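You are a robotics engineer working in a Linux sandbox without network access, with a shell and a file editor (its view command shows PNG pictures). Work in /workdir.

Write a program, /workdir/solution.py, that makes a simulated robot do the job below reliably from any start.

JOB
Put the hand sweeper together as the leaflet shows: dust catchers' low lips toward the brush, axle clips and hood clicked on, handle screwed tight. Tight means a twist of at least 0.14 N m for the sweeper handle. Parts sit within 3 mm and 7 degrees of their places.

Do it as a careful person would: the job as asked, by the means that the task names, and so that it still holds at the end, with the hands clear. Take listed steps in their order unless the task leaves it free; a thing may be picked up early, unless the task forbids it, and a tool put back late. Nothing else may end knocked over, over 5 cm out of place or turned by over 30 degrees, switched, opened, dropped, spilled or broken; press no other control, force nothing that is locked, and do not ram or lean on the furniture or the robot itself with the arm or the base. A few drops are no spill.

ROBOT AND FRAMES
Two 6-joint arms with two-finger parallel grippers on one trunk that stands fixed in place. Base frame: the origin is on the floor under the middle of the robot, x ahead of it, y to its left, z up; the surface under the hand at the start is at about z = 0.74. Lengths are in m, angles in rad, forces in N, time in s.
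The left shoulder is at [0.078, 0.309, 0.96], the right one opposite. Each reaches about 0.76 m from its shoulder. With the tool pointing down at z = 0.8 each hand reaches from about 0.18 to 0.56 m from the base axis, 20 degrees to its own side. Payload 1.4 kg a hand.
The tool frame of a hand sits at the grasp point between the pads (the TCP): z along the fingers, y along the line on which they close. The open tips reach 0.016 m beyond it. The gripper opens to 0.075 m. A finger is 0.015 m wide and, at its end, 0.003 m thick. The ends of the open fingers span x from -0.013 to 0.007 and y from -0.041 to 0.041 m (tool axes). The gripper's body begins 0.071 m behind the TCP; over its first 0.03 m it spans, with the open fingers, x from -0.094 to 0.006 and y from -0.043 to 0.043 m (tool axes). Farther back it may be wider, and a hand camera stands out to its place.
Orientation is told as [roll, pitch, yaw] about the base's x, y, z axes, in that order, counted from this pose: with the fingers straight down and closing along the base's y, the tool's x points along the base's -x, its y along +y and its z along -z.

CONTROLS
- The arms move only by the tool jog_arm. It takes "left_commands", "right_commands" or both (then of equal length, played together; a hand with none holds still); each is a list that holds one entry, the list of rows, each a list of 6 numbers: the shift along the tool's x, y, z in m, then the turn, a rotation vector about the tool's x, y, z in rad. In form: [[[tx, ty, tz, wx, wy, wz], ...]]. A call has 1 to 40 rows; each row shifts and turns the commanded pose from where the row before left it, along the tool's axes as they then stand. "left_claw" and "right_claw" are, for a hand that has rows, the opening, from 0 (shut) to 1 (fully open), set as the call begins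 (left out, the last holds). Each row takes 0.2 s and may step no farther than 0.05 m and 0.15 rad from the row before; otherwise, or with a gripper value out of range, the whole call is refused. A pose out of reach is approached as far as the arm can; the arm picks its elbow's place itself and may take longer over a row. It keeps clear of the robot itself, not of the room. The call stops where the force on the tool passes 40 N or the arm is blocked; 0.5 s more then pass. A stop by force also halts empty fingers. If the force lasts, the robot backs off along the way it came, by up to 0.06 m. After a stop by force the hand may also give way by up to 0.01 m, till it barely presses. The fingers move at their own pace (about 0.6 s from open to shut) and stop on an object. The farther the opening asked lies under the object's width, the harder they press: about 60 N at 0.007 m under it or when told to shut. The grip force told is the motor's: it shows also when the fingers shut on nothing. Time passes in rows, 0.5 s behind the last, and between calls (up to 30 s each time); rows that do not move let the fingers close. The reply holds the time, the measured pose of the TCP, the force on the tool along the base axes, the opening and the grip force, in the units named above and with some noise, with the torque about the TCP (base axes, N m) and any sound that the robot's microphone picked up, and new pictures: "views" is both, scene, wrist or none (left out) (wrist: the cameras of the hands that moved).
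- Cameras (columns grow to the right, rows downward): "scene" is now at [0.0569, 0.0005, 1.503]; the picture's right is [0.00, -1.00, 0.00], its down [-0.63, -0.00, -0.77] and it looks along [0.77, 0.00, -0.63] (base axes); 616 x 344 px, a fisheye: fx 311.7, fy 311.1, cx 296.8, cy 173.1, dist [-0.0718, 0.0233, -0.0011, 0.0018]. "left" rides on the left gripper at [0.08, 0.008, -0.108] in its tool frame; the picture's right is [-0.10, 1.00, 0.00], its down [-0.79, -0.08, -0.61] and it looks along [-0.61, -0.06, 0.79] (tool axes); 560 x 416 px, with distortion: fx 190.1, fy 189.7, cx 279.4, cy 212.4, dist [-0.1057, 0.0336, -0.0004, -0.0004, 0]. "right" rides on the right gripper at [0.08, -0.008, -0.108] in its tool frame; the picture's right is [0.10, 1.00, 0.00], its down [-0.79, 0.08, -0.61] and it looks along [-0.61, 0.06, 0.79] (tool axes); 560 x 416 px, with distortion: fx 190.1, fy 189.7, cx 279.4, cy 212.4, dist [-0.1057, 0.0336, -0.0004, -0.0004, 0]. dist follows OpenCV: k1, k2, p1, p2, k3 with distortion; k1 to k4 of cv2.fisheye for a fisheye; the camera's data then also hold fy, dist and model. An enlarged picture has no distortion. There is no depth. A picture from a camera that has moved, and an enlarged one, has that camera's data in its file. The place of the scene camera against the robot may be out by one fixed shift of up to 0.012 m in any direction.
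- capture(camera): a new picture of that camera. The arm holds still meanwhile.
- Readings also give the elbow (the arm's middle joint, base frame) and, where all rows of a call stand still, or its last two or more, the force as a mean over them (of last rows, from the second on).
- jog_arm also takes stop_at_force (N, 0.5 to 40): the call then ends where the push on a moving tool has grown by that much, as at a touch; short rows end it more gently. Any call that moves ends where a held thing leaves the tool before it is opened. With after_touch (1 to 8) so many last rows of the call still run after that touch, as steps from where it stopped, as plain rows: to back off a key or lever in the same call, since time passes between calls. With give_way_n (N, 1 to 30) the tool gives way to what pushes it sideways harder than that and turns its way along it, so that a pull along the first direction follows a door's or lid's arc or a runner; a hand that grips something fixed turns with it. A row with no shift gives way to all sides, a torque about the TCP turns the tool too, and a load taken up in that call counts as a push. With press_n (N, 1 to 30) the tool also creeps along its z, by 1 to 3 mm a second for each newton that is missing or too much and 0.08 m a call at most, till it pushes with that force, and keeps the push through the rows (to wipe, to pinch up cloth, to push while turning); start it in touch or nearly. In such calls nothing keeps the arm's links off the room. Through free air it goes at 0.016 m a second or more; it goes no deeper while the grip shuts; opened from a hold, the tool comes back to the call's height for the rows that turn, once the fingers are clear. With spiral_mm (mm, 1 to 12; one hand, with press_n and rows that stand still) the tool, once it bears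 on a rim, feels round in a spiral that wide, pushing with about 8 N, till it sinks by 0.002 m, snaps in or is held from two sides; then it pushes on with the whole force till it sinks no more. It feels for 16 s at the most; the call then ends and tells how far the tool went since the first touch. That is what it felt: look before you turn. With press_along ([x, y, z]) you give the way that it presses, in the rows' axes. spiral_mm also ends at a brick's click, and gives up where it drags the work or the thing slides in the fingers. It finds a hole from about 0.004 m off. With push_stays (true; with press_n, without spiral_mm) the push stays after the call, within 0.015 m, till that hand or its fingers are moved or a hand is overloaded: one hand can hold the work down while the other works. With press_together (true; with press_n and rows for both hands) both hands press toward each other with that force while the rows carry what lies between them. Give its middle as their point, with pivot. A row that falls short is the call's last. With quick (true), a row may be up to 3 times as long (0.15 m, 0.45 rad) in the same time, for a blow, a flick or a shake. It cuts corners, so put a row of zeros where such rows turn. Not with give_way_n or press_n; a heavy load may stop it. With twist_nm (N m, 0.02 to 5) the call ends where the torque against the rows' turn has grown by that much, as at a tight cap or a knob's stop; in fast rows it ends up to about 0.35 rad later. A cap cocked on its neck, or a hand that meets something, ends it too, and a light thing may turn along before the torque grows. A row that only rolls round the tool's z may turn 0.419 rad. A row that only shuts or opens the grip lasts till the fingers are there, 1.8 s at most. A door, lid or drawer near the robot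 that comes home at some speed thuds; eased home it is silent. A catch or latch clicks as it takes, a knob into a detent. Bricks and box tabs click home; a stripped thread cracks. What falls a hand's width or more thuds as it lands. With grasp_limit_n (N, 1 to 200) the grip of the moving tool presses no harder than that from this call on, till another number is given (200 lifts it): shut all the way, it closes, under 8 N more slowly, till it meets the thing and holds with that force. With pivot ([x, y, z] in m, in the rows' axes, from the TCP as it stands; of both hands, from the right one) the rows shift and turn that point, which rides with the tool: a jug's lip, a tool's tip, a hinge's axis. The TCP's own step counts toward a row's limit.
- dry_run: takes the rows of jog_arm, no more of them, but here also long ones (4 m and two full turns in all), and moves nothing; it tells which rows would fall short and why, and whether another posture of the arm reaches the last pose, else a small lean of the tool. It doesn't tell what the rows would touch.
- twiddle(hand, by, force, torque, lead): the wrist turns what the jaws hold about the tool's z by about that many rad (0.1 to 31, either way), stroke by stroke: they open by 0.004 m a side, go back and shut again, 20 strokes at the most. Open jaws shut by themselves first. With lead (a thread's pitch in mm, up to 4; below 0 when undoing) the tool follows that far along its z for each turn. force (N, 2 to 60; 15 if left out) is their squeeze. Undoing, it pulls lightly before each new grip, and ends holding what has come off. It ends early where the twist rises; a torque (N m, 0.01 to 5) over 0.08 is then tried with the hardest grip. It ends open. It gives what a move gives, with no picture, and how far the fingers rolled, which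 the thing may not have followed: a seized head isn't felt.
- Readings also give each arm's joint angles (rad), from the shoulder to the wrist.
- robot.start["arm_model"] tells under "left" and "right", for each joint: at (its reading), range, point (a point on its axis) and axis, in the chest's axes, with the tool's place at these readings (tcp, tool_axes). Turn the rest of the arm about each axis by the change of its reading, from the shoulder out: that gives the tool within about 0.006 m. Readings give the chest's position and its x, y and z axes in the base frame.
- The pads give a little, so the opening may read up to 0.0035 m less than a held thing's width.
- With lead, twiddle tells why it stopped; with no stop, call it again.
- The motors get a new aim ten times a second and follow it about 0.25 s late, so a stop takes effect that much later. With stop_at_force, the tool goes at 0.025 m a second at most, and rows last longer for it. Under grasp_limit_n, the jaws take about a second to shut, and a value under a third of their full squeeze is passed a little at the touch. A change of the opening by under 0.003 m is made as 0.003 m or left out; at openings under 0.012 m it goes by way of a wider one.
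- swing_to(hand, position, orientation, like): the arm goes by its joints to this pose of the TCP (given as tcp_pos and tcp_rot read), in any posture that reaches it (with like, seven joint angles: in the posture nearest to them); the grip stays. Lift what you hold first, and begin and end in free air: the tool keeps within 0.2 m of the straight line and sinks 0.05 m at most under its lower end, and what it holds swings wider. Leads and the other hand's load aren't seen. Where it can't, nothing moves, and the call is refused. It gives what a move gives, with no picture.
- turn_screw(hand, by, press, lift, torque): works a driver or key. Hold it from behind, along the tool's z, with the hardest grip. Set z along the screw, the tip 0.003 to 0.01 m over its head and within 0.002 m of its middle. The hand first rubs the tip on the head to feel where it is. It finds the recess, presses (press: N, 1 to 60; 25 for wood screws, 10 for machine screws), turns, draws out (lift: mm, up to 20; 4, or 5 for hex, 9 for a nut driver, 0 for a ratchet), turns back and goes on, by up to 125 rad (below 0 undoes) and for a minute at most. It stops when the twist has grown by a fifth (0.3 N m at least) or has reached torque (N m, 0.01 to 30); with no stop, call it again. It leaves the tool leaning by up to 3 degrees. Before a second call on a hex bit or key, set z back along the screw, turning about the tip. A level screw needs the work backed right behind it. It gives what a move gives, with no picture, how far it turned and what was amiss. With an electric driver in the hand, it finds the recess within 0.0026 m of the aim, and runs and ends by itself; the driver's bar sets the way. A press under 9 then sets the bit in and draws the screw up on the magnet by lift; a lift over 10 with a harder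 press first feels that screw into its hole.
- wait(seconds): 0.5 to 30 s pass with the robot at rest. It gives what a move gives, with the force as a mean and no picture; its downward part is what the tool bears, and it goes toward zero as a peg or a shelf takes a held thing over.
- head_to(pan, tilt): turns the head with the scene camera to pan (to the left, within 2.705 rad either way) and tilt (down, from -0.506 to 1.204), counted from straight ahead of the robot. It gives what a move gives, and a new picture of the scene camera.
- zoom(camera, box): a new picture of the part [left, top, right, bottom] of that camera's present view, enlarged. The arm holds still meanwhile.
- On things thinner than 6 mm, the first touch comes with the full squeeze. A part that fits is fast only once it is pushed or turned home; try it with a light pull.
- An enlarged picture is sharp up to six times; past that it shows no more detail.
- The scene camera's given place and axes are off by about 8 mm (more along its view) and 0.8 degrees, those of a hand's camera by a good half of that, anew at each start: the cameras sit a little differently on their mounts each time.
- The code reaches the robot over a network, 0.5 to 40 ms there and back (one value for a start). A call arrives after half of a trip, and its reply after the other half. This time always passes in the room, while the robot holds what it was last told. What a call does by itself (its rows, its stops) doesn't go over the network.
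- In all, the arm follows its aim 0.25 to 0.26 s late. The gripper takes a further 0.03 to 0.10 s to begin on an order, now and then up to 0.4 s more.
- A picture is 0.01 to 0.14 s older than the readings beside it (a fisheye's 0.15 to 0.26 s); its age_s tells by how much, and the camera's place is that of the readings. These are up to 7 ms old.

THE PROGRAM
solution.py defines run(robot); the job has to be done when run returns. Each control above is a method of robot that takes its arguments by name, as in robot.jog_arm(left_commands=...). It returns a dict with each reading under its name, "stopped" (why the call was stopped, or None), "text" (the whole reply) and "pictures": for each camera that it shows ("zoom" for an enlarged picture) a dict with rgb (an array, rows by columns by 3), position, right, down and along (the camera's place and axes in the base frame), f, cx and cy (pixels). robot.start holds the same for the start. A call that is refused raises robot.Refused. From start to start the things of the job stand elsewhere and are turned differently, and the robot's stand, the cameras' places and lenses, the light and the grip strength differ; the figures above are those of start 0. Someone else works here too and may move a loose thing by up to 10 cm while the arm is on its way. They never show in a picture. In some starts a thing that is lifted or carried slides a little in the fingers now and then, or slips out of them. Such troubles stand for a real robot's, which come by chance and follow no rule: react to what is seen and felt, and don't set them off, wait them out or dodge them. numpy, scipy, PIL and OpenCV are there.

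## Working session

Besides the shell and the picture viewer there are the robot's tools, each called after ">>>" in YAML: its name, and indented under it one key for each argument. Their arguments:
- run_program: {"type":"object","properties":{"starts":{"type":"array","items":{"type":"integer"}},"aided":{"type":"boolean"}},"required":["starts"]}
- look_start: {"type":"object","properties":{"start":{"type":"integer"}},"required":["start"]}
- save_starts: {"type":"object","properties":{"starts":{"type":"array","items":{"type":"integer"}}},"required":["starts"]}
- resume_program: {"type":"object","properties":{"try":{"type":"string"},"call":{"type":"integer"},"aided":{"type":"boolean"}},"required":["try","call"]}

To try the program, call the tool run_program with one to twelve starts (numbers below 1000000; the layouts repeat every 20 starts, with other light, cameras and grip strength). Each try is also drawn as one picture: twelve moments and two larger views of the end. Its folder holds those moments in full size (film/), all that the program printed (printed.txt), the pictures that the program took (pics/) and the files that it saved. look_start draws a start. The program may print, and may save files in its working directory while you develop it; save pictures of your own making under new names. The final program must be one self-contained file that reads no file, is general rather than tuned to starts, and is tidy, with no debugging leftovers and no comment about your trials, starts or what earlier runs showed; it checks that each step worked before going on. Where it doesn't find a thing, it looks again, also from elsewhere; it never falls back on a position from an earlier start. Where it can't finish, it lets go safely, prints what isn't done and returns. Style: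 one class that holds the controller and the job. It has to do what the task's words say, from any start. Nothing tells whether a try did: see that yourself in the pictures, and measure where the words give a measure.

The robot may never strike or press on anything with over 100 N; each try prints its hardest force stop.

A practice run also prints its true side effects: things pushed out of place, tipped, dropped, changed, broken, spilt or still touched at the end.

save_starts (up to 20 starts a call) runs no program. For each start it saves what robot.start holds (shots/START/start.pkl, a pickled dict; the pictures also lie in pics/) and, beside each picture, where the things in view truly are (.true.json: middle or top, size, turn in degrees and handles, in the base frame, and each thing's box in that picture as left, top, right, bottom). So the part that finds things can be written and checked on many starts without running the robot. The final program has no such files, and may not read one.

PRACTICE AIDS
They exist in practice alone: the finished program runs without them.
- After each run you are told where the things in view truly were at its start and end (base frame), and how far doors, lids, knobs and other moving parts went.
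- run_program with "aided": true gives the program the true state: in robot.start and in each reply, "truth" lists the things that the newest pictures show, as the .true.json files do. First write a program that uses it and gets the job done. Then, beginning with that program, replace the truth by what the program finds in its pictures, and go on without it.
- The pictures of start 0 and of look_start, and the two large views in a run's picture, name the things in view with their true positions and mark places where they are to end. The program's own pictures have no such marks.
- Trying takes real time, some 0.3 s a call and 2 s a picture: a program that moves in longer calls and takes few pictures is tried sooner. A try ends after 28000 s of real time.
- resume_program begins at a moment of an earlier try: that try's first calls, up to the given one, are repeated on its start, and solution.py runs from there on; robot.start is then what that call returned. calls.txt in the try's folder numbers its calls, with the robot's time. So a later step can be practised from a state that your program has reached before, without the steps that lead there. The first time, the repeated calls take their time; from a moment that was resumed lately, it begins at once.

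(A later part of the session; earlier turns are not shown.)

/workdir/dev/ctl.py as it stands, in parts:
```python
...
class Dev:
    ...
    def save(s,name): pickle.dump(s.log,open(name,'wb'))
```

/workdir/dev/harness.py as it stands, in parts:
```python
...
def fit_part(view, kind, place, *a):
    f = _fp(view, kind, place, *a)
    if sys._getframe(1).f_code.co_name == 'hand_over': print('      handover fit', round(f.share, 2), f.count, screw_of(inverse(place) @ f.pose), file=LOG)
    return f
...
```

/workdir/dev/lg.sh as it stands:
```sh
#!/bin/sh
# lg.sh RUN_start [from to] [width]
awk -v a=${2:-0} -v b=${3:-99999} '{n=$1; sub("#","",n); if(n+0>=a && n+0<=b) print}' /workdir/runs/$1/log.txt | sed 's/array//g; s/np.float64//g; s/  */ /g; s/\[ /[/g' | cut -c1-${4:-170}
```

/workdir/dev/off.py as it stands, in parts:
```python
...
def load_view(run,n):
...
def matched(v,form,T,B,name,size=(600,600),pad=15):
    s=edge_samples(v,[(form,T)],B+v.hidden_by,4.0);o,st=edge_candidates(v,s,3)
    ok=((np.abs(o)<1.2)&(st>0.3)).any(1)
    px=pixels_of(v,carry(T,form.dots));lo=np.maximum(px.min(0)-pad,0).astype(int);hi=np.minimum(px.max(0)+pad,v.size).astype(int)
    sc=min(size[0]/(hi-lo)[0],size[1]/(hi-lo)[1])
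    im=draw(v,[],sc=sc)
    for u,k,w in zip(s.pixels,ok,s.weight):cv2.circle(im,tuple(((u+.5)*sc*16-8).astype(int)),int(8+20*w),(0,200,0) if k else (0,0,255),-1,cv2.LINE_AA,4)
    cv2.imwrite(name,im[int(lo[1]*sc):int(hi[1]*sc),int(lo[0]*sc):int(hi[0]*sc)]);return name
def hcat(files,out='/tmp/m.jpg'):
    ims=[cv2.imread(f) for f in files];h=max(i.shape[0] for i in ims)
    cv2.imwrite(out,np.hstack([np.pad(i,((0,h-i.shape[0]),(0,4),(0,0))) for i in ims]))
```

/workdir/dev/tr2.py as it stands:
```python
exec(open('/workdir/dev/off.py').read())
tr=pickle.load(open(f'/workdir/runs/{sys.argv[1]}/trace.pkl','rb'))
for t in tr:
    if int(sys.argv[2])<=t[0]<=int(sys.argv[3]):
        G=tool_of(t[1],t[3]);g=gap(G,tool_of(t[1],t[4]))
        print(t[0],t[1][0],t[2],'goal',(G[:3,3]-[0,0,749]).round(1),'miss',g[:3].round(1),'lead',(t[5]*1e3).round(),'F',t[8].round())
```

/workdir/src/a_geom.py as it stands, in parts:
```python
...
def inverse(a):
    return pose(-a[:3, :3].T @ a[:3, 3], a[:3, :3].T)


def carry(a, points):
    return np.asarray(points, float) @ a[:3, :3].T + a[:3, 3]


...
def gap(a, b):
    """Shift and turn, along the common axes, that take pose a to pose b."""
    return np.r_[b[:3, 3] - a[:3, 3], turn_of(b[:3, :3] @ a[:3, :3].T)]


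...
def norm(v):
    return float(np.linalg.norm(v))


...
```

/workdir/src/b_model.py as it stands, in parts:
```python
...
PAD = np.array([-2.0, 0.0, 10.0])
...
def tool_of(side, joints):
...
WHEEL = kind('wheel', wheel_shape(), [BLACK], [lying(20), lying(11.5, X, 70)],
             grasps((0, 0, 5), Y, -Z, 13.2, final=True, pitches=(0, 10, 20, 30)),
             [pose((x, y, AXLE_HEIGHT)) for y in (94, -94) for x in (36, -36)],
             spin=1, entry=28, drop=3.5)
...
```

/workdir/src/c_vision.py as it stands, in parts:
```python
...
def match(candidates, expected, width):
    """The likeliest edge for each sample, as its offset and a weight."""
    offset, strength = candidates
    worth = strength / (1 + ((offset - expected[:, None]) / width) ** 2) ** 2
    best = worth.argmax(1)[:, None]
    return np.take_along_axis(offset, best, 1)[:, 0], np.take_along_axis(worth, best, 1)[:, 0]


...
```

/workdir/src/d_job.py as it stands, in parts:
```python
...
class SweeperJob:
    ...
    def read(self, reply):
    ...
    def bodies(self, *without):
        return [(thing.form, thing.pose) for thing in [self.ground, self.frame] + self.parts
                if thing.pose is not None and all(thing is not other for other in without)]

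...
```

```bash
cd /workdir && cat > /tmp/w.py <<'E'
exec(open('/workdir/dev/off.py').read())
v=load_view('033_start21',92)
fr=v.bodies[1][1]
seat=fr@WHEEL.goals[2]
B=[b for b in v.bodies if not (b[0] is WHEEL.form and norm(b[1][:3,3]-seat[:3,3])<30)]
fs=[]
for sp in ((0.7,1),(4,6)):
    f=fit_part(v,WHEEL,seat,B,*sp);print(f.share,f.count,gap(seat,f.pose))
    fs.append(matched(v,WHEEL.form,f.pose,B,f'/tmp/a{len(fs)}.jpg',(450,450),25))
fs.append(matched(v,WHEEL.form,seat,B,f'/tmp/a{len(fs)}.jpg',(450,450),25))
hcat(fs)
E
python3 /tmp/w.py; dev/lg.sh 033_start27 335 364 170 | grep -v "stops so far\|frame \[[34][09]"; python3 dev/tr2.py 033_start27 344 364
```

```text
0.45110856648392134 41 [-0.04 -0.41  0.1  -0.09  0.    0.17]
0.5735304252596961 80 [ 1.35 -0.36  3.62 -2.06  0.02  0.83]
#335 t469 look right [(0.95, 301)] at [-61.23 -263.01 72.07] surprise [-0.4 -0.28 -0.59 -0.1 -0.01 -0. ]
#335 t469 load [(0.91, 174)] in frame [-93.32 -262.71 35.62 0.19 1.91 -0.06] by [0. 0.11 1.4 0.14 2.24 0.25] op 30.9
#335 t469 plan brush comb (3.2, 'right', 'put', ([65.16, -0.08, 16.14, -0.01, -0.08, 0.06])) cpu 0.1
#337 t474 look right [(0.63, 694), (0.63, 694), (0.63, 696)] at [50.53 3.61 88.96] surprise [-6.89 2.14 -9.53 -0.27 -0.28 0.18]
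#337 t474 load [(0.9, 183)] in frame [19.91 3.8 52.68 0.14 1.43 0.09] by [-0.61 -0. -0.2 -0.03 2.37 -0.03] op 30.9
#342 t480 look right [(0.71, 624)] at [54.91 -1.13 80.55] surprise [0.44 -1.03 -1.84 -0.16 -0.07 -0.17]
#342 t480 load [(0.91, 183)] in frame [24.92 -1.56 44.51 -0.61 0.42 -0.09] by [-0.17 -0.01 0. -0.02 0.58 -0.01] op 30.9
#346 t483 look right [(0.71, 603)] at [55.65 0.57 79.87] surprise [0.06 0.22 -0.91 -0.07 0.03 0.06]
#346 t483 load [(0.96, 184)] in frame [25.55 0.46 43.83 0.14 0.52 -0.16] by [-0.08 -0.01 -0.03 0. 0.46 -0.06] op 30.9
#353 t495 JIGGLE brush comb [27.49 3.09 32.04 0.85 -0.1 0.07] -> [27.94 2.76 33.56 1.05 -0.43 -0.11] F [-3.2 -3.1 0.5]
#353 t495 CAUGHT brush comb
#358 t499 look right [(0.69, 522)] at [57.41 2.8 84.38] surprise [-0.24 0.15 -0.06 -0.06 -0. -0.11]
#358 t499 load [(0.9, 184)] in frame [27.64 3.26 48.5 1.07 0.21 -0.05] by [-0.13 -0.01 0.02 -0.04 0.43 0.01] op 30.9
#363 t510 JIGGLE brush comb [26.58 1.59 33.02 0.8 -0.51 0.13] -> [28.4 2.43 32.88 1. -0.96 -0.01] F [-1.8 -1. 0.9]
#363 t510 CAUGHT brush comb
344 r 1 goal [531.3  93.   74.5] miss [0.8 0.  1.1] lead [ -0. -10.  12.  -8.   6.  -7.] F [ 2.  3. -2.]
345 r 1 goal [531.3  93.   74.5] miss [0.7 0.2 1. ] lead [ -0. -10.  12.  -8.   8.  -9.] F [-2. -3. -0.]
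347 r 1 goal [531.1  92.9  73.9] miss [ 1.1 -0.1  1.1] lead [  8. -10.  12.  -9.  -7.   3.] F [ 4.  4. -0.]
348 r 1 goal [531.3  93.1  73.5] miss [ 0.8 -0.2  1. ] lead [ -0. -10.  12.  -9.   5.  -4.] F [ 4.  4. -0.]
349 r 1 goal [531.3  93.1  73.5] miss [-0.  -0.6 -0.4] lead [ -0. -10.  12.  -9.   7.  -6.] F [-1. -1. -0.]
350 r 1 goal [531.3  93.1  73.5] miss [0.4 0.7 1.2] lead [ -0. -10.  12.  -9.   9.  -8.] F [ 3.  5. -1.]
351 r 4 goal [531.3  93.3  63.3] miss [0.5 0.4 1.4] lead [ -0.  11.  12. -10.  -0.  -1.] F [-5. -5.  1.]
352 r 3 goal [530.7  92.8  56.3] miss [2.7 2.8 6.5] lead [ -0.  11.  12. -10.  -0.  -1.] F [0. 1. 2.]
353 r 27 goal [530.7  92.8  56.3] miss [3.  2.4 7.9] lead [-9. 11. -9.  5.  6.  3.] F [-3. -3.  0.]
354 r 6 goal [531.2  93.2  84.4] miss [2.4 1.4 0.3] lead [ -9. -10.  -9.   5.   6.   3.] F [-1. -2. -2.]
355 r 2 goal [531.1  92.8  74.9] miss [ 5.   2.1 11.5] lead [ -0.  11.  12. -10.  -7.   3.] F [2. 0. 2.]
356 r 1 goal [531.5  93.3  74.2] miss [2.6 1.5 5.3] lead [ -0.  11.  12. -10.   5.  -4.] F [-3. -2.  2.]
357 r 1 goal [531.5  93.3  74.2] miss [2.4 2.1 5.1] lead [ -0.  11.  12. -10.   7.  -6.] F [3. 3. 0.]
359 r 1 goal [531.2  92.5  73. ] miss [2.6 1.7 6. ] lead [  8.   9.  12. -11.  -7.   3.] F [2. 1. 2.]
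360 r 1 goal [531.4  92.7  72.7] miss [1.2 1.4 3.5] lead [ -0.   9.  12. -11.   5.  -4.] F [3. 5. 1.]
361 r 4 goal [531.3  92.7  62.6] miss [1.9 1.6 6.9] lead [ -0.  11.  12. -13.  -1.  -1.] F [0. 1. 1.]
362 r 3 goal [530.2  91.5  55.6] miss [2.4 2.3 7.1] lead [ -0.  11.  12. -13.  -1.  -1.] F [2. 2. 1.]
363 r 27 goal [530.2  91.5  55.6] miss [4.  3.1 6.8] lead [-9. 11. -9.  5.  6.  3.] F [-2. -1.  1.]
364 r 6 goal [531.2  92.6  83.7] miss [ 1.9  2.1 -1.3] lead [ -9. -10.  -9.   5.   6.   3.] F [-0.  0. -2.]
```

View /tmp/m.jpg

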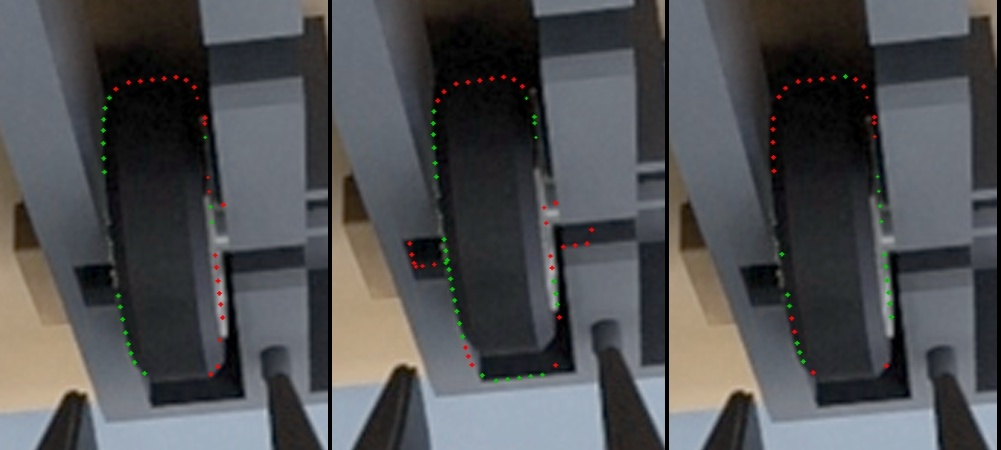

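```bash
cd /workdir && cat > /tmp/ca.py <<'E'
import re,glob,collections,numpy as np
np.set_printoptions(precision=1,suppress=True,linewidth=200)
import sys
num=lambda s:np.array([float(x) for x in re.findall(r'-?\d+\.?\d*(?:e-?\d+)?',s)])
n=collections.Counter();c=collections.Counter()
for d in sorted(sum((glob.glob(f'/workdir/runs/{r}_start*') for r in sys.argv[1].split(',')),[])):
    kind=None;ev=[];last=None;pitch=None
    for l in open(d+'/log.txt'):
        m=re.search(r'plan (\D+?) \(',l)
        if m: kind=m[1]
        m=re.search(r'PICK (\w+) .* tool \[(.*)\]',l)
        if m: pitch=m[1][0]+str(num(m[2])[:2].round())
        m=re.search(r'load .* in frame \[(.*?)\]',l)
        if m: last=num(m[1])
        m=re.search(r'#(\d+).*JIGGLE \D+?\[(.*?)\] -> \[(.*?)\]',l)
        if m: ev.append(f'#{m[1]} seen {last[[0,1,3]]} J {num(m[2])[:5]} -> {num(m[3])[[0,1,2]]}')
        if 'CAUGHT' in l: ev[-1:]=[(ev[-1] if ev else '')+' C'];c[kind]+=1
        m=re.search(r'LET GO at \[(.*?)\]',l)
        if m and abs(num(m[1])[2])<80 and abs(num(m[1])[1])<110 and abs(num(m[1])[0])<60:
            n[kind]+=1
            if ev and kind in sys.argv[2].split(','): print(d.split('/')[-1],kind,pitch,'\n   '+'\n   '.join(ev),'\n    ok seen',last[[0,1,3]],'LET',num(m[1])[:5])
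            ev=[]
        elif m or 'SETBACK' in l:
            if ev and kind in sys.argv[2].split(','): print(d.split('/')[-1],kind,pitch,'FAIL\n   '+'\n   '.join(ev))
            ev=[]
print(n,c)
E
cp /tmp/ca.py dev/ca.py; python3 dev/ca.py 028,033 "brush comb,dust catcher"
```

```text
028_start11 dust catcher l[  0. -48.] 
   #229 seen [51.7  0.5 -0.6] J [51.7 -1.2 30.8  0.5  0.2] -> [52.  -1.6 31. ] C
   #241 seen [48.8  0.1  0.1] J [52.3  0.1 30.9 -0.   0.2] -> [50.5 -0.5 22.2] 
    ok seen [48.8  0.1  0.1] LET [50.6 -1.6  5.5  0.5 -0.3]
028_start11 brush comb r[  0. -48.] 
   #292 seen [23.8 -1.2  0.2] J [26.9  1.  19.1  0.7  0. ] -> [27.4  0.4 19.3] C
   #306 seen [23.3 -0.2  0.4] J [26.7 -0.3 18.9  0.5 -0.1] -> [28.1 -0.5 19. ] C 
    ok seen [25.6 -0.1  0.3] LET [26.7  0.1 18.4  0.4  0.2]
028_start3 brush comb l[  0. -30.] 
   #328 seen [-25.1  -0.3  -0.2] J [-23.9  -1.3  23.8  -0.3  -0.2] -> [-23.1   0.6  16.3] 
    ok seen [-25.1  -0.3  -0.2] LET [-23.1   0.6  16.3   0.1  -0.5]
028_start4 brush comb l[  0. -40.] 
   #359 seen [-23.9   0.7  -0.2] J [-22.6   0.9  24.8   0.5  -1. ] -> [-22.6  -0.   24.8] C 
    ok seen [-24.7  -0.4  -0. ] LET [-23.8   0.4  16.2  -0.   -0.5]
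028_start5 dust catcher l[  0. -10.] 
   #267 seen [-52.5  -0.3   0.3] J [-51.2  -0.5  31.4  -0.3  -0.3] -> [-50.8  -0.2  31.3] C 
    ok seen [-50.8   0.4  -0.2] LET [-50.7   0.4   4.6  -0.2  -0.1]
028_start6 brush comb l[  0. -40.] 
   #332 seen [24.5  0.  -0.2] J [27.6 -0.5 30.6 -0.4 -0.5] -> [28.8 -1.3 30.5] C
   #341 seen [24.8  0.2 -0.1] J [28.1 -0.8 30.7 -0.2 -0.5] -> [29.2 -1.3 30.5] C
   #349 seen [25.9  0.   0.1] J [29.8 -1.1 30.9 -0.2 -0.7] -> [30.2 -1.5 30.8] C
   #356 seen [26.8 -1.1 -0.2] J [25.9 -0.6 30.8 -0.2 -0.8] -> [26.1 -0.7 30.6] C
   #366 seen [24.2  2.   0.7] J [29.3  0.8 20.1  0.2 -1.3] -> [29.5  1.  17.5] 
    ok seen [24.2  2.   0.7] LET [29.5  1.  17.5  0.3 -1.1]
028_start6 brush comb l[ -0. -25.] 
   #393 seen [27.4 -1.4 -0.6] J [27.9 -1.8 33.4 -0.4 -0.8] -> [28.7 -2.4 32.9] C 
    ok seen [25.7 -0.9 -0. ] LET [25.3 -0.1 15.7  0.2 -0.1]
028_start7 brush comb l[  0. -48.] FAIL
   #300 seen [ -91.5 -257.4   -0.5] J [ -93.8 -264.1   61.4   -2.8    1.9] -> [ -97.2 -261.2   56.1] C
   #317 seen [ 52.5 -56.   15.3] J [ 25.3 -73.   72.9  22.    4.9] -> [ 30.5 -77.3  80.5] C
   #341 seen [ 51.  -53.7  15.7] J [ 27.4 -72.9  73.   21.9   5.1] -> [ 31.6 -75.8  79.8] C
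   #365 seen [ 49.4 -51.8  15.5] J [ 27.9 -71.4  74.7  21.4   5.2] -> [ 32.2 -74.1  81.4] C
   #396 seen [ 50.1 -48.   15.6] J [ 30.9 -69.8  76.5  20.9   5.2] -> [ 36.1 -72.3  83.3] C
   #427 seen [ 53.3 -50.3  15. ] J [ 33.7 -68.8  77.3  20.9   5.5] -> [ 36.9 -70.6  81.6] C
028_start7 brush comb r[  0. -48.] FAIL
   #465 seen [22.6 -2.3 -0. ] J [28.1 -2.3 24.3 -0.4 -0.6] -> [29.5 -2.7 24. ] C
   #484 seen [23.6 -0.6  0.3] J [26.1  1.6 36.4  1.  -0. ] -> [27.2  2.2 36.3] C
   #497 seen [24.6 -1.4 -0.1] J [27.4 -1.8 21.6 -0.3 -0.3] -> [27.9 -1.4 21.7] C
   #514 seen [21.6 -2.2 -0.2] J [26.3 -0.  21.2  0.2 -0.2] -> [27.4 -1.  21.2] C
   #527 seen [24.4 -0.1  0. ] J [26.8  2.  33.9  0.5 -0.6] -> [29.7  4.4 33.3] C
   #537 seen [23.8 -3.  -0.7] J [26.  -2.9 19.8 -0.7 -0.5] -> [26.6 -3.  19.9] C
028_start9 dust catcher l[ -0. -30.] 
   #247 seen [51.3  0.2 -0.2] J [50.4 -1.2  7.3  0.1 -0.1] -> [50.  -2.7  6.9] C 
    ok seen [51.9 -0.4 -0.1] LET [50.1 -3.7  6.2  0.8 -0.1]
028_start9 brush comb l[  0. -30.] 
   #308 seen [24.  -0.1  0.1] J [27.5  0.9 32.8  0.3 -0.8] -> [31.7  0.1 33.8] C 
    ok seen [23.8  0.5  0.1] LET [25.4 -0.2 15.6 -0.  -0.1]
028_start9 brush comb l[  0. -40.] FAIL
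   #348 seen [-28.8   1.    0.2] J [-25.5   1.8  20.7   0.1  -0.2] -> [-25.3   1.2  20.9] C
   #363 seen [-26.7   1.2  -0. ] J [-20.7  -0.6  23.7  -0.6  -1.3] -> [-20.8  -0.6  24.3] C
   #374 seen [-20.9  -1.4  -0.4] J [-21.1  -0.3  24.   -0.3  -1.4] -> [-20.7  -0.5  24.2] C
   #390 seen [-28.   -0.3  -0.1] J [-20.4   1.4  23.   -0.2  -1.7] -> [-20.    0.5  23.6] C
   #408 seen [-26.5   1.9  -0.2] J [-21.    2.2  22.9  -0.1  -1.3] -> [-20.3   2.1  23.3] C
   #420 seen [-25.   -2.1  -0.4] J [-25.3   1.5  25.4   0.3  -1. ] -> [-18.4  -4.1  25.2] C
033_start22 dust catcher l[  0. -30.] 
   #410 seen [48.8  0.8 -0.3] J [50.9 -0.  31.  -0.1 -0.1] -> [52.6 -1.6 29. ]
   #412 seen [48.8  0.8 -0.3] J [59.5 -1.8 26.9  0.1  1.4] -> [60.7 -1.3 26.8] C 
    ok seen [49.2  0.1 -0.3] LET [52.   0.2  3.4 -0.3 -0. ]
033_start22 brush comb l[  0. -40.] 
   #470 seen [25.4 -0.6 -0.3] J [29.8 -2.2 32.1 -0.9 -1.1] -> [28.6 -3.5 31.6] C 
    ok seen [25.  -1.1 -0.5] LET [26.   0.1 15.7 -0.   0.3]
033_start27 dust catcher l[  0. -10.] 
   #305 seen [-55.6   2.5   0.6] J [-54.5   2.3  33.1   0.4   0.5] -> [-50.3   2.9  32.7] C 
    ok seen [-55.9   2.5   0.5] LET [-51.5   0.2   4.4   0.2   0.3]
033_start27 brush comb r[  0. -48.] FAIL
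   #353 seen [25.6  0.5  0.1] J [27.5  3.1 32.   0.8 -0.1] -> [27.9  2.8 33.6] C
   #363 seen [27.6  3.3  1.1] J [26.6  1.6 33.   0.8 -0.5] -> [28.4  2.4 32.9] C
   #372 seen [30.8  3.7  0.8] J [28.9  2.  33.3  0.8 -0.5] -> [29.5  1.9 33.4] C
   #384 seen [24.7  3.1  1.3] J [26.2  2.6 32.9  1.  -0.4] -> [26.3  3.  32.6] C
   #404 seen [27.6  3.5  0.4] J [27.7  2.9 32.8  0.8 -0.8] -> [28.3  3.1 32.6] C
   #421 seen [26.9 -0.3 -0.5] J [26.1 -0.8 24.8 -0.  -0.6] -> [26.7 -2.5 20.6] C
033_start27 brush comb r[  0. -48.] FAIL
   #449 seen [27.5  2.7 -0.1] J [29.1  3.8 32.7  0.8 -0.6] -> [29.5  2.8 33.4] C
   #460 seen [27.8  2.2  0.6] J [28.6  3.7 32.7  1.1 -0.6] -> [29.6  4.1 33. ] C
   #470 seen [31.4  6.8  1.3] J [29.4  2.8 32.9  0.8 -0.7] -> [30.7  2.2 33.8] C
   #482 seen [23.5 -0.1  0.3] J [26.9  3.7 32.6  0.8 -0.4] -> [27.6  2.8 33.1] C
   #492 seen [32.4  9.8  2. ] J [29.4  5.4 32.4  1.4 -0.7] -> [29.   4.4 33. ] C
   #512 seen [25.4 -0.6  0.1] J [27.2 -1.5 25.1  0.1 -0.3] -> [27.9 -1.3 26. ] C
033_start29 dust catcher l[ -0. -40.] 
   #341 seen [51.   0.5 -0.2] J [53.6 -2.5 27.8  0.5  0.7] -> [56.2 -3.2 27.5] C
   #354 seen [48.2 -1.1  0.4] J [55.  -1.8 26.6  0.5  0.8] -> [56.  -2.3 26.4] C
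   #367 seen [52.3 -0.8  0.2] J [54.2 -2.  26.5  0.5  0.6] -> [56.  -2.4 26.7] C 
    ok seen [46.5  0.2 -0.2] LET [50.5 -0.6  3.9 -0.   0.1]
033_start30 dust catcher l[  0. -30.] 
   #239 seen [48.9  1.2 -0.5] J [51.3  0.7 33.3 -0.2  0.1] -> [50.  -1.1 25.7] 
    ok seen [48.9  1.2 -0.5] LET [51.8 -0.9  6.4  0.3  0.2]
033_start30 dust catcher l[  0. -10.] 
   #265 seen [-52.7   1.    0.4] J [-49.9   0.5  29.1   0.2  -0.4] -> [-48.7   2.6  28.4] C
   #277 seen [-50.4   0.8  -0.2] J [-52.   -1.1  28.4  -0.4   0.2] -> [-51.2  -0.4  28.1] C 
    ok seen [-49.4  -1.5  -0.3] LET [-49.4   0.1   4.    0.1   0.1]
033_start34 dust catcher l[  0. -10.] 
   #313 seen [-52.    0.6   0.4] J [-50.1   2.6  28.6   0.9  -0.4] -> [-49.4   2.4  27.8] C 
    ok seen [-53.2   0.1  -0.2] LET [-51.    0.1   4.4  -0.1   0.1]
033_start35 brush comb r[  0. -40.] 
   #363 seen [-25.2  -3.5  -0.2] J [-21.7   4.1  32.2   1.   -1. ] -> [-21.9   2.8  32.1] C 
    ok seen [-25.9   1.6   0.8] LET [-23.4  -0.   16.4   0.3  -0.3]
033_start38 brush comb l[  0. -48.] FAIL
   #429 seen [-27.7   0.7   0.1] J [-24.1   1.1  23.1  -0.5  -0.5] -> [-24.1   1.7  19.6] C
   #441 seen [-27.1   1.4  -0.1] J [-24.5   1.2  20.   -0.1  -0.2] -> [-24.1   1.2  19.8] C
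   #462 seen [-25.5   0.4   0.1] J [-23.7   2.2  24.8   0.1  -0.6] -> [-24.    1.9  19.6] C
   #481 seen [-27.8   1.    0.2] J [-24.7  -0.   23.4  -0.4  -0.9] -> [-24.    0.5  23.6] C
   #490 seen [-26.9   1.4   0.2] J [-22.    1.1  33.1   0.1  -1.1] -> [-24.5   1.   25.8]
   #492 seen [-26.9   1.4   0.2] J [-22.8   2.1  20.5   0.7  -0.5] -> [-23.5   0.2  19.4] C
   #512 seen [-25.1  -1.4  -0.2] J [-21.1  -3.2  33.5  -0.4  -1.3] -> [-22.5  -4.9  32.8] C
Counter({'wheel': 91, 'axle clip': 32, 'dust catcher': 30, 'brush comb': 26, 'brush roller': 21, 'hood': 10, 'handle': 8}) Counter({'brush comb': 47, 'wheel': 22, 'dust catcher': 11, 'axle clip': 11, 'hood': 6, 'brush roller': 1})
```

```bash
cd /workdir && cat > dev/ms.py <<'E'
exec(open('/workdir/dev/off.py').read())
import re
rows=collections.defaultdict(list)
for d in sorted(sum((glob.glob(f'runs/{r}_start*') for r in sys.argv[1].split(',')),[])):
    tr=pickle.load(open(d+'/trace.pkl','rb'));kind={};k=None;J=set();fr=[]
    for l in open(d+'/log.txt'):
        m=re.match(r'#(\d+) t\d+ +(\w+) (.*)',l)
        if not m: continue
        if m[2]=='plan':k=re.match(r'(\D+?) (\(|None)',m[3])[1]
        if m[2]=='JIGGLE':J.add(int(m[1]))
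        if m[2]=='frame':fr.append((int(m[1]),k))
    for (n,k),nx in zip(fr,fr[1:]+[(1e9,0)]):
        T=[t for t in tr if n<t[0]<nx[0]]
        for i,t in enumerate(T[1:],1):
            G=tool_of(t[1],t[3]);dz=G[2,3]-tool_of(t[1],T[i-1][3])[2,3]
            if t[2]>=3 and -12.5<dz<-8 and i<8 and T[i-1][2]<=2:
                g=gap(G,tool_of(t[1],t[4]));az=t[3][0];out=np.array([math.cos(az),math.sin(az),0])
                jig=any(t[0]<j<=t[0]+3 for j in J)
                rows[k].append((g[:3]@out,g[:3]@np.cross(Z,out),g[2],math.degrees(math.acos(-G[2,2])),jig,*(t[4]-t[3])*1e3));break
for k,r in rows.items():
    r=np.array(r)
    for name,sel in(('free',r[:,4]==0),('jig',r[:,4]==1)):
        q=r[sel]
        if len(q):print(k,name,len(q),'mean',q[:,:4].mean(0).round(1),'sd',q[:,:3].std(0).round(1),'dq mean',q[:,5:].mean(0).round(1),'sd',q[:,5:].std(0).round(1))
E
python3 dev/ms.py 028,033
```

```text
wheel free 91 mean [-0.1  0.   0.1 18.3] sd [0.7 0.2 1. ] dq mean [ 0.  -0.  -0.7  1.3  0.2 -0. ] sd [0.  3.  6.  5.2 1.4 1.1]
wheel jig 22 mean [ 5.6  1.   6.  25. ] sd [5.1 1.  5.2] dq mean [  0.   -3.5 -10.2  -9.2   6.3  -0.1] sd [ 0.   4.9  9.7 12.8  6.2  1. ]
brush roller free 21 mean [-0.3 -0.  -0.6 23.3] sd [0.9 0.1 1. ] dq mean [ 0.   1.5 -0.5  1.  -0.2  0.3] sd [0.  2.6 3.1 4.5 0.8 0.9]
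brush roller jig 1 mean [ 0.2  0.4 -0.5 19.7] sd [0. 0. 0.] dq mean [ 0.   0.4  1.1 -3.   2.7  1.4] sd [0. 0. 0. 0. 0. 0.]
axle clip free 40 mean [-0.1  0.3 -1.2 23.5] sd [1.7 1.1 3.1] dq mean [ 0.   1.9  1.  -0.8  1.8 -0.6] sd [0.  7.  9.3 9.6 6.2 2.3]
axle clip jig 15 mean [ 0.5 -0.1  0.1 23.9] sd [1.3 0.2 1.3] dq mean [-0.  -0.8  1.9 -3.2 -0.4  0.3] sd [0.1 3.7 6.1 7.3 1.4 0.9]
dust catcher free 29 mean [-0.3 -0.  -1.1 21.1] sd [0.9 0.2 2.1] dq mean [ 0.   2.4 -0.1  0.3 -0.   0.5] sd [0.  4.8 7.4 7.2 1.2 1. ]
dust catcher jig 12 mean [-0.8 -0.1 -0.5 27.2] sd [1.2 0.3 1.1] dq mean [ 0.  -0.1  1.9  0.8 -0.4 -0.6] sd [0.  4.2 5.7 5.9 1.6 1. ]
brush comb free 24 mean [-0.4 -0.1 -0.4 41.5] sd [0.7 0.3 1.1] dq mean [ 0.  -0.1  1.8 -0.9 -0.5  0.5] sd [0.  3.5 4.4 4.9 2.  1.1]
brush comb jig 43 mean [ 0.5 -0.1  1.3 49.6] sd [1.5 0.3 2.3] dq mean [ 0.  -0.9 -2.8  1.6 -0.5  0.3] sd [0.  4.2 8.1 5.9 2.  1.4]
hood free 11 mean [-0.8 -0.  -1.4 18.9] sd [0.8 0.1 0.8] dq mean [ 0.   1.9  1.9 -0.2  0.1  0.4] sd [0.  4.1 5.3 3.7 0.9 0.9]
hood jig 6 mean [-5.7 -0.1 -2.7 28.9] sd [3.5 0.2 1.2] dq mean [ 0.   1.5 -0.7 25.1 -0.4 -0.3] sd [ 0.   4.1  5.9 13.6  1.3  0.3]
handle free 9 mean [ 1.7  0.   3.7 54.1] sd [0.5 0.2 1.4] dq mean [ 0.  -4.6  0.9 -9.2  0.2  0.7] sd [0.  2.5 8.9 8.1 1.6 1.2]
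handle jig 1 mean [ 1.9 -0.2  2.3 54.5] sd [0. 0. 0.] dq mean [ 0.   0.2 -2.6 -7.8 -0.8  1.2] sd [0. 0. 0. 0. 0. 0.]
```

```bash
cd /workdir && python3 dev/ca.py 033 "wheel,axle clip,hood" | cut -c1-150 | head -90
```

```text
033_start21 wheel l[  0. -30.] FAIL
   #112 seen [ 38.5 -95.   -0.3] J [ 50.2 -97.1  57.   -0.9  -3.9] -> [ 51.3 -97.4  56.2] C
   #131 seen [ 39.1 -96.2  -0.6] J [ 50.  -97.8  57.1  -0.9  -3.7] -> [ 50.4 -98.3  56.7] C
   #151 seen [ 39.9 -94.4  -0.4] J [ 51.4 -97.1  56.   -1.1  -3.5] -> [ 52.5 -97.6  55.4] C
   #175 seen [ 39.8 -95.3  -0.4] J [ 49.8 -97.2  56.7  -1.1  -3.6] -> [ 52.8 -97.2  55.5] C
   #192 seen [ 40.7 -93.3  -0.5] J [ 53.8 -96.3  55.3  -1.   -3.9] -> [ 55.1 -95.7  55. ] C
   #207 seen [ 40.  -97.6  -0.4] J [ 52.9 -99.8  55.7  -0.8  -3.9] -> [ 54.1 -99.3  55. ] C
033_start21 wheel l[  0. -30.] FAIL
   #244 seen [ 40.4 -94.3   0.2] J [ 51.2 -98.   57.    1.    3.5] -> [ 53.7 -96.9  55.6] C
   #261 seen [ 42.  -94.6   0.3] J [ 53.4 -98.3  55.1   1.3   3.9] -> [ 54.5 -96.8  55.1] C
   #278 seen [ 44.3 -94.6   0.3] J [ 53.7 -98.   55.2   1.4   3.7] -> [ 55.5 -96.7  54.6] C
   #295 seen [ 45.4 -94.4   0.2] J [ 53.6 -97.1  54.8   1.1   4.2] -> [ 54.2 -95.4  55.1] C
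   #312 seen [ 44.2 -95.    0.3] J [ 54.3 -96.3  54.6   0.9   4.3] -> [ 54.2 -95.   54.9] C
   #329 seen [ 42.4 -96.3   0.5] J [ 53.2 -97.9  55.7   0.9   3.9] -> [ 55.8 -96.3  54.7] C
033_start22 axle clip l[  0. -20.] 
   #176 seen [-1.7 80.6 -0.4] J [ 3.1 80.8 34.1 -0.2  0.6] -> [ 3.4 80.  35. ] C 
    ok seen [-1.5 81.5  0.3] LET [ 1.3 81.5 29.5 -0.  -0. ]
033_start22 hood l[  0. -30.] FAIL
   #553 seen [-13.1   1.8   0.7] J [-9.6  0.8 27.7  0.5  2. ] -> [-5.8  1.1 27.6] C
   #584 seen [-11.5   1.3   0.6] J [-8.5  1.5 26.1  0.6  1.5] -> [-1.3 -0.2 26.3] C
   #615 seen [-12.3   1.2   0.6] J [-4.   0.6 26.4  0.5  0.9] -> [-0.1 -0.1 26.2] C
033_start22 hood l[  0. -30.] FAIL
   #677 seen [-15.    2.2   0.8] J [-5.6  2.6 26.9  0.9  0.8] -> [-0.3  0.9 26.4] C
033_start26 wheel l[  0. -10.] 
   #53 seen [-37.3  94.2  -0.3] J [-35.1  93.7  41.1  -0.   -0.3] -> [-34.8  93.1  41. ] C 
    ok seen [-35.9  95.   -0.2] LET [-35.4  94.2  24.4  -0.3  -0.2]
033_start26 axle clip l[  0. -20.] 
   #181 seen [-0.6 81.3  0.3] J [ 2.  81.3 34.1 -0.2  0.6] -> [ 1.6 81.5 29.5] 
    ok seen [-0.6 81.3  0.3] LET [ 1.4 81.9 28.4 -0.4  0.2]
033_start27 wheel l[  0. -30.] 
   #93 seen [ 35.6 -93.8  -0.4] J [ 37.5 -94.6  39.6  -0.6 -15.1] -> [ 37.9 -93.4  39.6] C 
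    ok seen [ 34.4 -92.2   0.8] LET [ 37.7 -94.9  24.8  -0.  -15.6]
033_start28 axle clip r[  7. -10.] 
   #220 seen [-2.  80.5 -0.4] J [ 2.4 80.2 34.8 -0.5 -0.4] -> [ 4.  79.3 35.6] C
   #241 seen [-2.3 79.9 -0.1] J [ 2.6 80.6 34.8 -0.1 -0.6] -> [ 2.8 79.8 35.4] C 
    ok seen [-0.2 79.7 -0.5] LET [ 0.4 81.3 28.5  0.1  0.4]
033_start29 wheel l[  0. -20.] 
   #31 seen [35.  94.5 -0.2] J [36.8 93.7 40.8 -0.2 -0. ] -> [36.5 91.9 40.8] C
   #42 seen [36.6 94.4 -0.3] J [37.  93.4 40.5 -0.5 -0.3] -> [36.8 93.  40.3] C 
    ok seen [35.3 93.8 -0.3] LET [36.4 93.7 24.4 -0.4 -0.1]
033_start29 axle clip l[  0. -40.] FAIL
   #200 seen [-1.8 81.1  0.5] J [ 8.6 78.9 33.6  0.6  1.5] -> [ 8.3 79.2 34.2] C
033_start29 axle clip l[  0. -40.] FAIL
   #228 seen [ 0.8 81.1 -0.2] J [ 8.7 80.3 34.4  0.2  2.1] -> [ 8.6 80.4 34.4] C
033_start32 wheel l[  0. -10.] 
   #37 seen [36.8 94.  -0.2] J [37.  93.5 40.9 -0.3 -0.4] -> [37.3 94.1 41.1] C 
    ok seen [35.6 94.1  0.3] LET [36.6 93.5 24.4  0.2 -0.2]
033_start34 wheel l[  0. -10.] 
   #60 seen [-37.5  94.4  -0.3] J [-35.2  94.3  40.7  -0.1  -0.2] -> [-35.2  93.3  41. ] C 
    ok seen [-37.2  93.9  -0.2] LET [-35.9  94.   25.2  -0.1  -0.1]
033_start34 axle clip r[ -0. -42.] 
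   #178 seen [ 0.4 81.1  0.1] J [ 2.6 81.2 35.   0.1  0.8] -> [ 3.7 80.4 35.4] C
   #188 seen [-0.8 82.3  0.1] J [ 2.5 80.8 34.   0.3  0.4] -> [ 4.  79.6 35.1] C
   #198 seen [ 1.5 80.7  0.3] J [ 2.8 80.5 34.2  0.4  0.3] -> [ 6.3 80.2 35.2] C
   #209 seen [-3.2 80.3  0.5] J [ 2.  80.8 33.7  0.3  0.6] -> [ 1.3 81.2 29.3] 
    ok seen [-3.2 80.3  0.5] LET [ 0.8 81.5 28.3  0.1  0.1]
033_start34 axle clip r[  0. -40.] 
   #252 seen [ -1.  -81.4   0.2] J [  1.8 -80.6  31.4   0.    0.7] -> [  2.2 -81.1  29.3] 
    ok seen [ -1.  -81.4   0.2] LET [  1.5 -81.1  28.6  -0.1   0.8]
033_start35 axle clip r[-14. -20.] 
   #164 seen [-1.  81.8  0.2] J [ 1.1 80.  33.7  0.4 -0. ] -> [ 0.2 80.9 28.5] 
    ok seen [-1.  81.8  0.2] LET [ 0.7 81.3 28.2  0.1  0.1]
033_start35 hood l[  1. -20.] 
   #408 seen [-2.6  1.1  0.5] J [-0.6 -0.  25.4  0.2  0.1] -> [ 0.   1.8 24.6] C 
    ok seen [-0.1  1.6  0.5] LET [-1.3  1.6 23.5  0.6  0.1]
033_start37 wheel l[  0. -10.] 
   #55 seen [-36.8  94.6  -0.3] J [-35.3  94.   41.    0.2  15. ] -> [-35.   93.6  40.8] C 
    ok seen [-36.4  93.9  -0.1] LET [-35.7  93.2  23.8  -0.1  15.2]
033_start38 wheel l[  0. -30.] 
   #34 seen [34.  93.6 -0.6] J [35.5 94.1 39.5 -0.2  0.2] -> [35.4 94.3 39.7] C 
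    ok seen [35.  94.   0.1] LET [36.7 93.9 24.9  0.  -0.1]
033_start38 axle clip r[ -0. -42.] 
   #260 seen [  0.8 -82.    0.1] J [  3.2 -82.   33.8   0.2   1. ] -> [  2.4 -82.4  33.9] C
   #279 seen [ -0.6 -80.9   0.6] J [  3.9 -82.1  34.4   0.7   1. ] -> [  2.9 -82.7  34.5] C 
    ok seen [ -1.4 -79.6  -0.2] LET [  1.3 -79.6  29.   -0.3   0.1]
Counter({'wheel': 47, 'axle clip': 18, 'dust catcher': 16, 'brush comb': 13, 'brush roller': 11, 'hood': 5, 'handle': 3}) Counter({'wheel': 20, 'brush
```

```bash
cd /workdir && cat > dev/gy.py <<'E'
exec(open('/workdir/dev/off.py').read())
import re
rows=collections.defaultdict(list)
for d in sorted(sum((glob.glob(f'runs/{r}_start*') for r in sys.argv[1].split(',')),[])):
    if d.endswith('21'):continue
    k=None;n=None
    for l in open(d+'/log.txt'):
        m=re.match(r'#(\d+) t\d+ +(\w+) (.*)',l)
        if not m: continue
        if m[2]=='plan':k=re.match(r'(\D+?) (\(|None)',m[3])[1]
        if m[2]=='frame':n=int(m[1])
        if m[2] in('JIGGLE','LET') and n and os.path.exists(f'{d}/ov/{n:04d}.pkl'):
            o=pickle.load(open(f'{d}/ov/{n:04d}.pkl','rb'))
            _,T,P=min(((norm(T[:3,3]-P[:3,3]),T,P) for op,T in o['hands'] for kk,P in o['parts'] if kk==k and P is not None and P[2,3]>35),key=lambda x:x[0],default=(0,None,None))
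            if T is None: continue
            G=inverse(T)@P
            ax=np.argmax(np.abs(G[1,:3]));c=G[:3,ax]*np.sign(G[1,ax])
            pad=carry(inverse(G),PAD)
            rows[k].append((m[2]=='JIGGLE',-pad[ax]*np.sign(G[1,ax]),math.degrees(c[0]),math.degrees(c[2]),ax,d[-7:],n));n=None
for k in sys.argv[2].split(','):
    r=rows[k]
    for j in(0,1):
        q=np.array([x[1:4] for x in r if x[0]==j]);print(k,'jig' if j else 'ok',len(q),q.mean(0),q.std(0), q[:,0].round(1) if j else '')
E
python3 dev/gy.py 028,033 "wheel,axle clip,brush comb,dust catcher"
```

```text
wheel ok 88 [-0.05 -0.01  0.12] [0.1  0.16 0.29] 
wheel jig 10 [-0.04  0.03  0.21] [0.05 0.17 0.32] [-0.1  0.  -0.  -0.  -0.1 -0.1 -0.  -0.   0.  -0. ]
axle clip ok 28 [-0.14 -0.1  -0.35] [0.36 0.45 0.52] 
axle clip jig 15 [-0.25 -0.26 -0.54] [0.27 0.37 0.46] [ 0.4 -0.4 -0.4 -0.3 -0.3 -0.6 -0.6 -0.3 -0.3 -0.3 -0.2  0.3 -0.3 -0.3 -0.2]
brush comb ok 24 [-0.03  0.09  0.01] [0.13 0.31 0.24] 
brush comb jig 49 [-0.01  0.14 -0.02] [0.12 0.23 0.22] [-0.   0.  -0.   0.1  0.1  0.1  0.1  0.1  0.1 -0.3 -0.1 -0.1 -0.1 -0.1 -0.1 -0.1 -0.1  0.   0.1  0.   0.   0.   0.3 -0.   0.  -0.   0.  -0.   0.1  0.   0.   0.1  0.   0.   0.   0.   0.1  0.1  0.1
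  0.1  0.1  0.1  0.  -0.3 -0.3 -0.3 -0.2 -0.3 -0.1]
dust catcher ok 27 [-0.65  0.06 -0.13] [1.35 0.2  0.32] 
dust catcher jig 13 [-1.57  0.01 -0.12] [1.35 0.22 0.38] [-2.7 -2.7 -0.2 -2.9 -0.2 -0.1 -2.9 -2.9 -2.9 -2.8 -0.  -0.1 -0.1]
```

```bash
cd /workdir && cat > solution.py <<'E'
from PIL import Image
def run(robot):
    r=robot.zoom(camera='left',box=[225,130,335,240]);Image.fromarray(r['pictures']['zoom']['rgb']).save('z1.png')
    for t in r.get('truth',[]):
        if 'wheel' in str(t) or 'frame' in str(t):print(t)
    print(r['left_tcp_pos'],r['left_tcp_rot'],r['left_ft_force'])
E
grep -n "^5[0-4]" runs/033_start26/calls.txt | cut -c1-150
```

```text
50:50 80.8 s jog_arm
51:51 81.9 s jog_arm
52:52 83.4 s jog_arm
53:53 89.1 s jog_arm
54:54 91.3 s jog_arm
```

>>> resume_program:
  try: "033_start26"
  call: 52
  aided: true

```text
start 26: the program crashed; ended at 83 s after 1 calls; force stops 0; side effects: sweeper wheel1 is still touched; picture: runs/034_start26/film.png
truly, at the start (base frame, m): brush roller middle [0.352, -0.117, 0.769], turned 0.0 degrees; sweeper wheel middle [0.361, 0.238, 0.769], turned 0.0 degrees; sweeper wheel middle [0.362, 0.178, 0.769], turned 0.0 degrees; sweeper wheel middle [0.362, 0.118, 0.769], turned 0.0 degrees; sweeper wheel middle [0.362, 0.058, 0.769], turned 0.0 degrees; brush comb middle [0.417, -0.117, 0.769], turned -90.0 degrees; brush comb middle [0.457, -0.117, 0.769], turned -90.0 degrees; dust catcher middle [0.338, 0.497, 0.772], turned -100.0 degrees; dust catcher middle [0.422, 0.423, 0.772], turned -90.0 degrees; axle clip middle [0.507, -0.097, 0.768], turned 0.0 degrees; axle clip middle [0.59, -0.037, 0.754], turned -137.0 degrees; sweeper hood middle [0.544, 0.423, 0.777], turned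 -90.0 degrees; sweeper handle middle [0.597, -0.217, 0.82], turned -90.0 degrees; sweeper work board middle [0.472, 0.148, 0.756], turned -90.0 degrees; sweeper frame middle [0.512, 0.148, 0.766], turned -90.0 degrees
truly, at the end (base frame, m): brush roller middle [0.352, -0.117, 0.769], turned 0.0 degrees; sweeper wheel middle [0.548, 0.242, 0.77], turned 0.0 degrees; sweeper wheel middle [0.476, 0.24, 0.79], turned 1.0 degrees; sweeper wheel middle [0.362, 0.118, 0.769], turned 0.0 degrees; sweeper wheel middle [0.362, 0.058, 0.769], turned 0.0 degrees; brush comb middle [0.417, -0.117, 0.769], turned -90.0 degrees; brush comb middle [0.457, -0.117, 0.769], turned -90.0 degrees; dust catcher middle [0.338, 0.497, 0.772], turned -100.0 degrees; dust catcher middle [0.422, 0.423, 0.772], turned -90.0 degrees; axle clip middle [0.507, -0.097, 0.768], turned 0.0 degrees; axle clip middle [0.59, -0.037, 0.754], turned -137.0 degrees; sweeper hood middle [0.544, 0.423, 0.777], turned -90.0 degrees; sweeper handle middle [0.597, -0.217, 0.82], turned -90.0 degrees; sweeper frame middle [0.512, 0.148, 0.766], turned -90.0 degrees; sweeper work board middle [0.472, 0.148, 0.756], turned -90.0 degrees; staff t-shirt middle [0.768, 0.255, 0.786], its own corners (two of the hem, then the upper outer ends) [[0.671, 0.296, 0.742], [0.702, 0.279, 0.741], [0.671, 0.215, 0.771], [0.673, 0.229, 0.744]], the middle of its top edge [0.827, 0.233, 0.819], 12% lying open
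{'name': 'sweeper wheel', 'centre': [0.548, 0.242, 0.77], 'size': [0.04, 0.04, 0.024], 'yaw': 0.0, 'tilt': 90, 'foot_top_z': [0.747, 0.793]}
{'name': 'sweeper wheel', 'centre': [0.476, 0.24, 0.79], 'size': [0.04, 0.04, 0.024], 'yaw': 1.0, 'tilt': 90, 'foot_top_z': [0.767, 0.814]}
{'name': 'sweeper wheel', 'centre': [0.362, 0.118, 0.769], 'size': [0.04, 0.04, 0.024], 'yaw': 0.0, 'tilt': 90, 'foot_top_z': [0.747, 0.792]}
{'name': 'sweeper wheel', 'centre': [0.362, 0.058, 0.769], 'size': [0.04, 0.04, 0.024], 'yaw': 0.0, 'tilt': 90, 'foot_top_z': [0.747, 0.792]}
{'name': 'sweeper frame', 'centre': [0.512, 0.148, 0.766], 'size': [0.22, 0.152, 0.034], 'yaw': -90.0, 'tilt': 0, 'foot_top_z': [0.749, 0.783]}
Traceback (most recent call last):
  File "solution.py", line 6, in run
    print(r['left_tcp_pos'],r['left_tcp_rot'],r['left_ft_force'])
          ~^^^^^^^^^^^^^^^^
KeyError: 'left_tcp_pos'
```

View /workdir/runs/034_start26/z1.png

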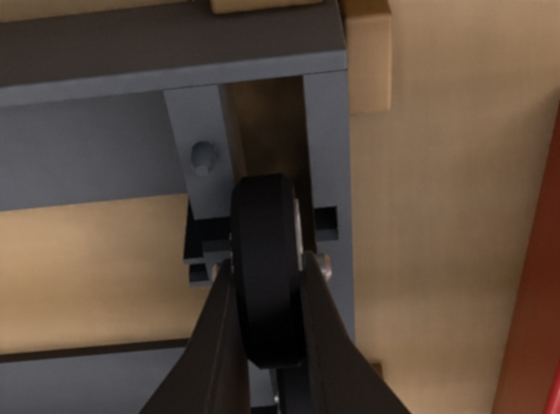

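```bash
cd /workdir && dev/lg.sh 033_start26 42 53 200; python3 dev/tr2.py 033_start26 44 53
```

```text
#43 t72 look left [(0.84, 727)] at [-115.45 28.58 70.36] surprise [-0.58 -1. -0.3 -0.02 0.03 -0.18]
#43 t72 load [(0.65, 66)] in frame [-149.97 28.42 48.81 -0.51 0.2 -0.6 ] by [1.22 -0.16 -0.15 -0.56 0. -0.28] op 12.2
#43 t72 plan wheel (0.1, 'left', 'put', ([3.99, 94. , 24.03, 0.01, 0. , -0. ])) cpu 0.1
#45 t76 look left [(0.87, 677)] at [-0.74 93.87 91.19] surprise [0.68 0.32 1.11 -0.19 -0.26 0.13]
#45 t76 load [(0.66, 51)] in frame [-34.88 93.88 69.49 -0.31 -0.4 0.06] by [0.15 -0.06 -0.19 -0.21 -0. -0.05] op 12.2
#48 t78 look left [(0.88, 616)] at [-2.9 94.1 79.89] surprise [-0.6 -0.24 -0.38 -0.07 0.04 0.03]
#48 t78 frame [40.03 -0.05 -0.06 0.01 -0.01 -0.04]
#48 t78 load [(0.61, 50), (0.6, 49)] in frame [-37.26 94.18 58.21 -0.27 0.18 0.11] by [0.1 0.02 -0.02 -0.04 0. 0.02] op 12.2
#53 t89 JIGGLE wheel [-35.08 93.72 41.14 -0.02 -0.34 0. ] -> [-34.81 93.14 41. -0.26 -0.85 -0.04] F [-4.6 0.7 4. ]
#53 t89 CAUGHT wheel
44 l 10 goal [471.6 242.7  87.7] miss [ 0.1 -0.3  0. ] lead [ 9. 12.  7. -7. -6. -7.] F [-3.  2.  0.]
46 l 2 goal [470.5 242.3  77. ] miss [-0.5  0.7  0.2] lead [-4. 12.  7. -7.  6. -3.] F [ 1. -0.  2.]
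47 l 1 goal [470.5 242.3  77. ] miss [-0.6  0.5  0.1] lead [ 1. 12.  7. -7. -4. -1.] F [-0.  1.  2.]
49 l 1 goal [470.9 242.4  76. ] miss [-0.3 -0.2 -1.1] lead [-7. 12.  7. -8.  6. -1.] F [ 2. -0.  0.]
50 l 4 goal [470.8 242.2  66. ] miss [ 0.2 -0.4 -0.6] lead [ 1. 12.  7. -8.  0. -1.] F [ 1. -0.  1.]
51 l 3 goal [470.6 242.2  59. ] miss [ 0.3 -0.   1. ] lead [ 1. 12.  7. -8.  0. -1.] F [ 1. -0.  2.]
52 l 5 goal [470.6 242.2  48. ] miss [ 1.  -0.1 11.5] lead [ 1. 12.  7. -8.  0. -1.] F [ 1. -0.  9.]
53 l 26 goal [470.6 242.2  48. ] miss [ 1.1 -0.5 11.1] lead [ 5. 12. -9.  6.  0. -3.] F [-5.  1.  4.]
```

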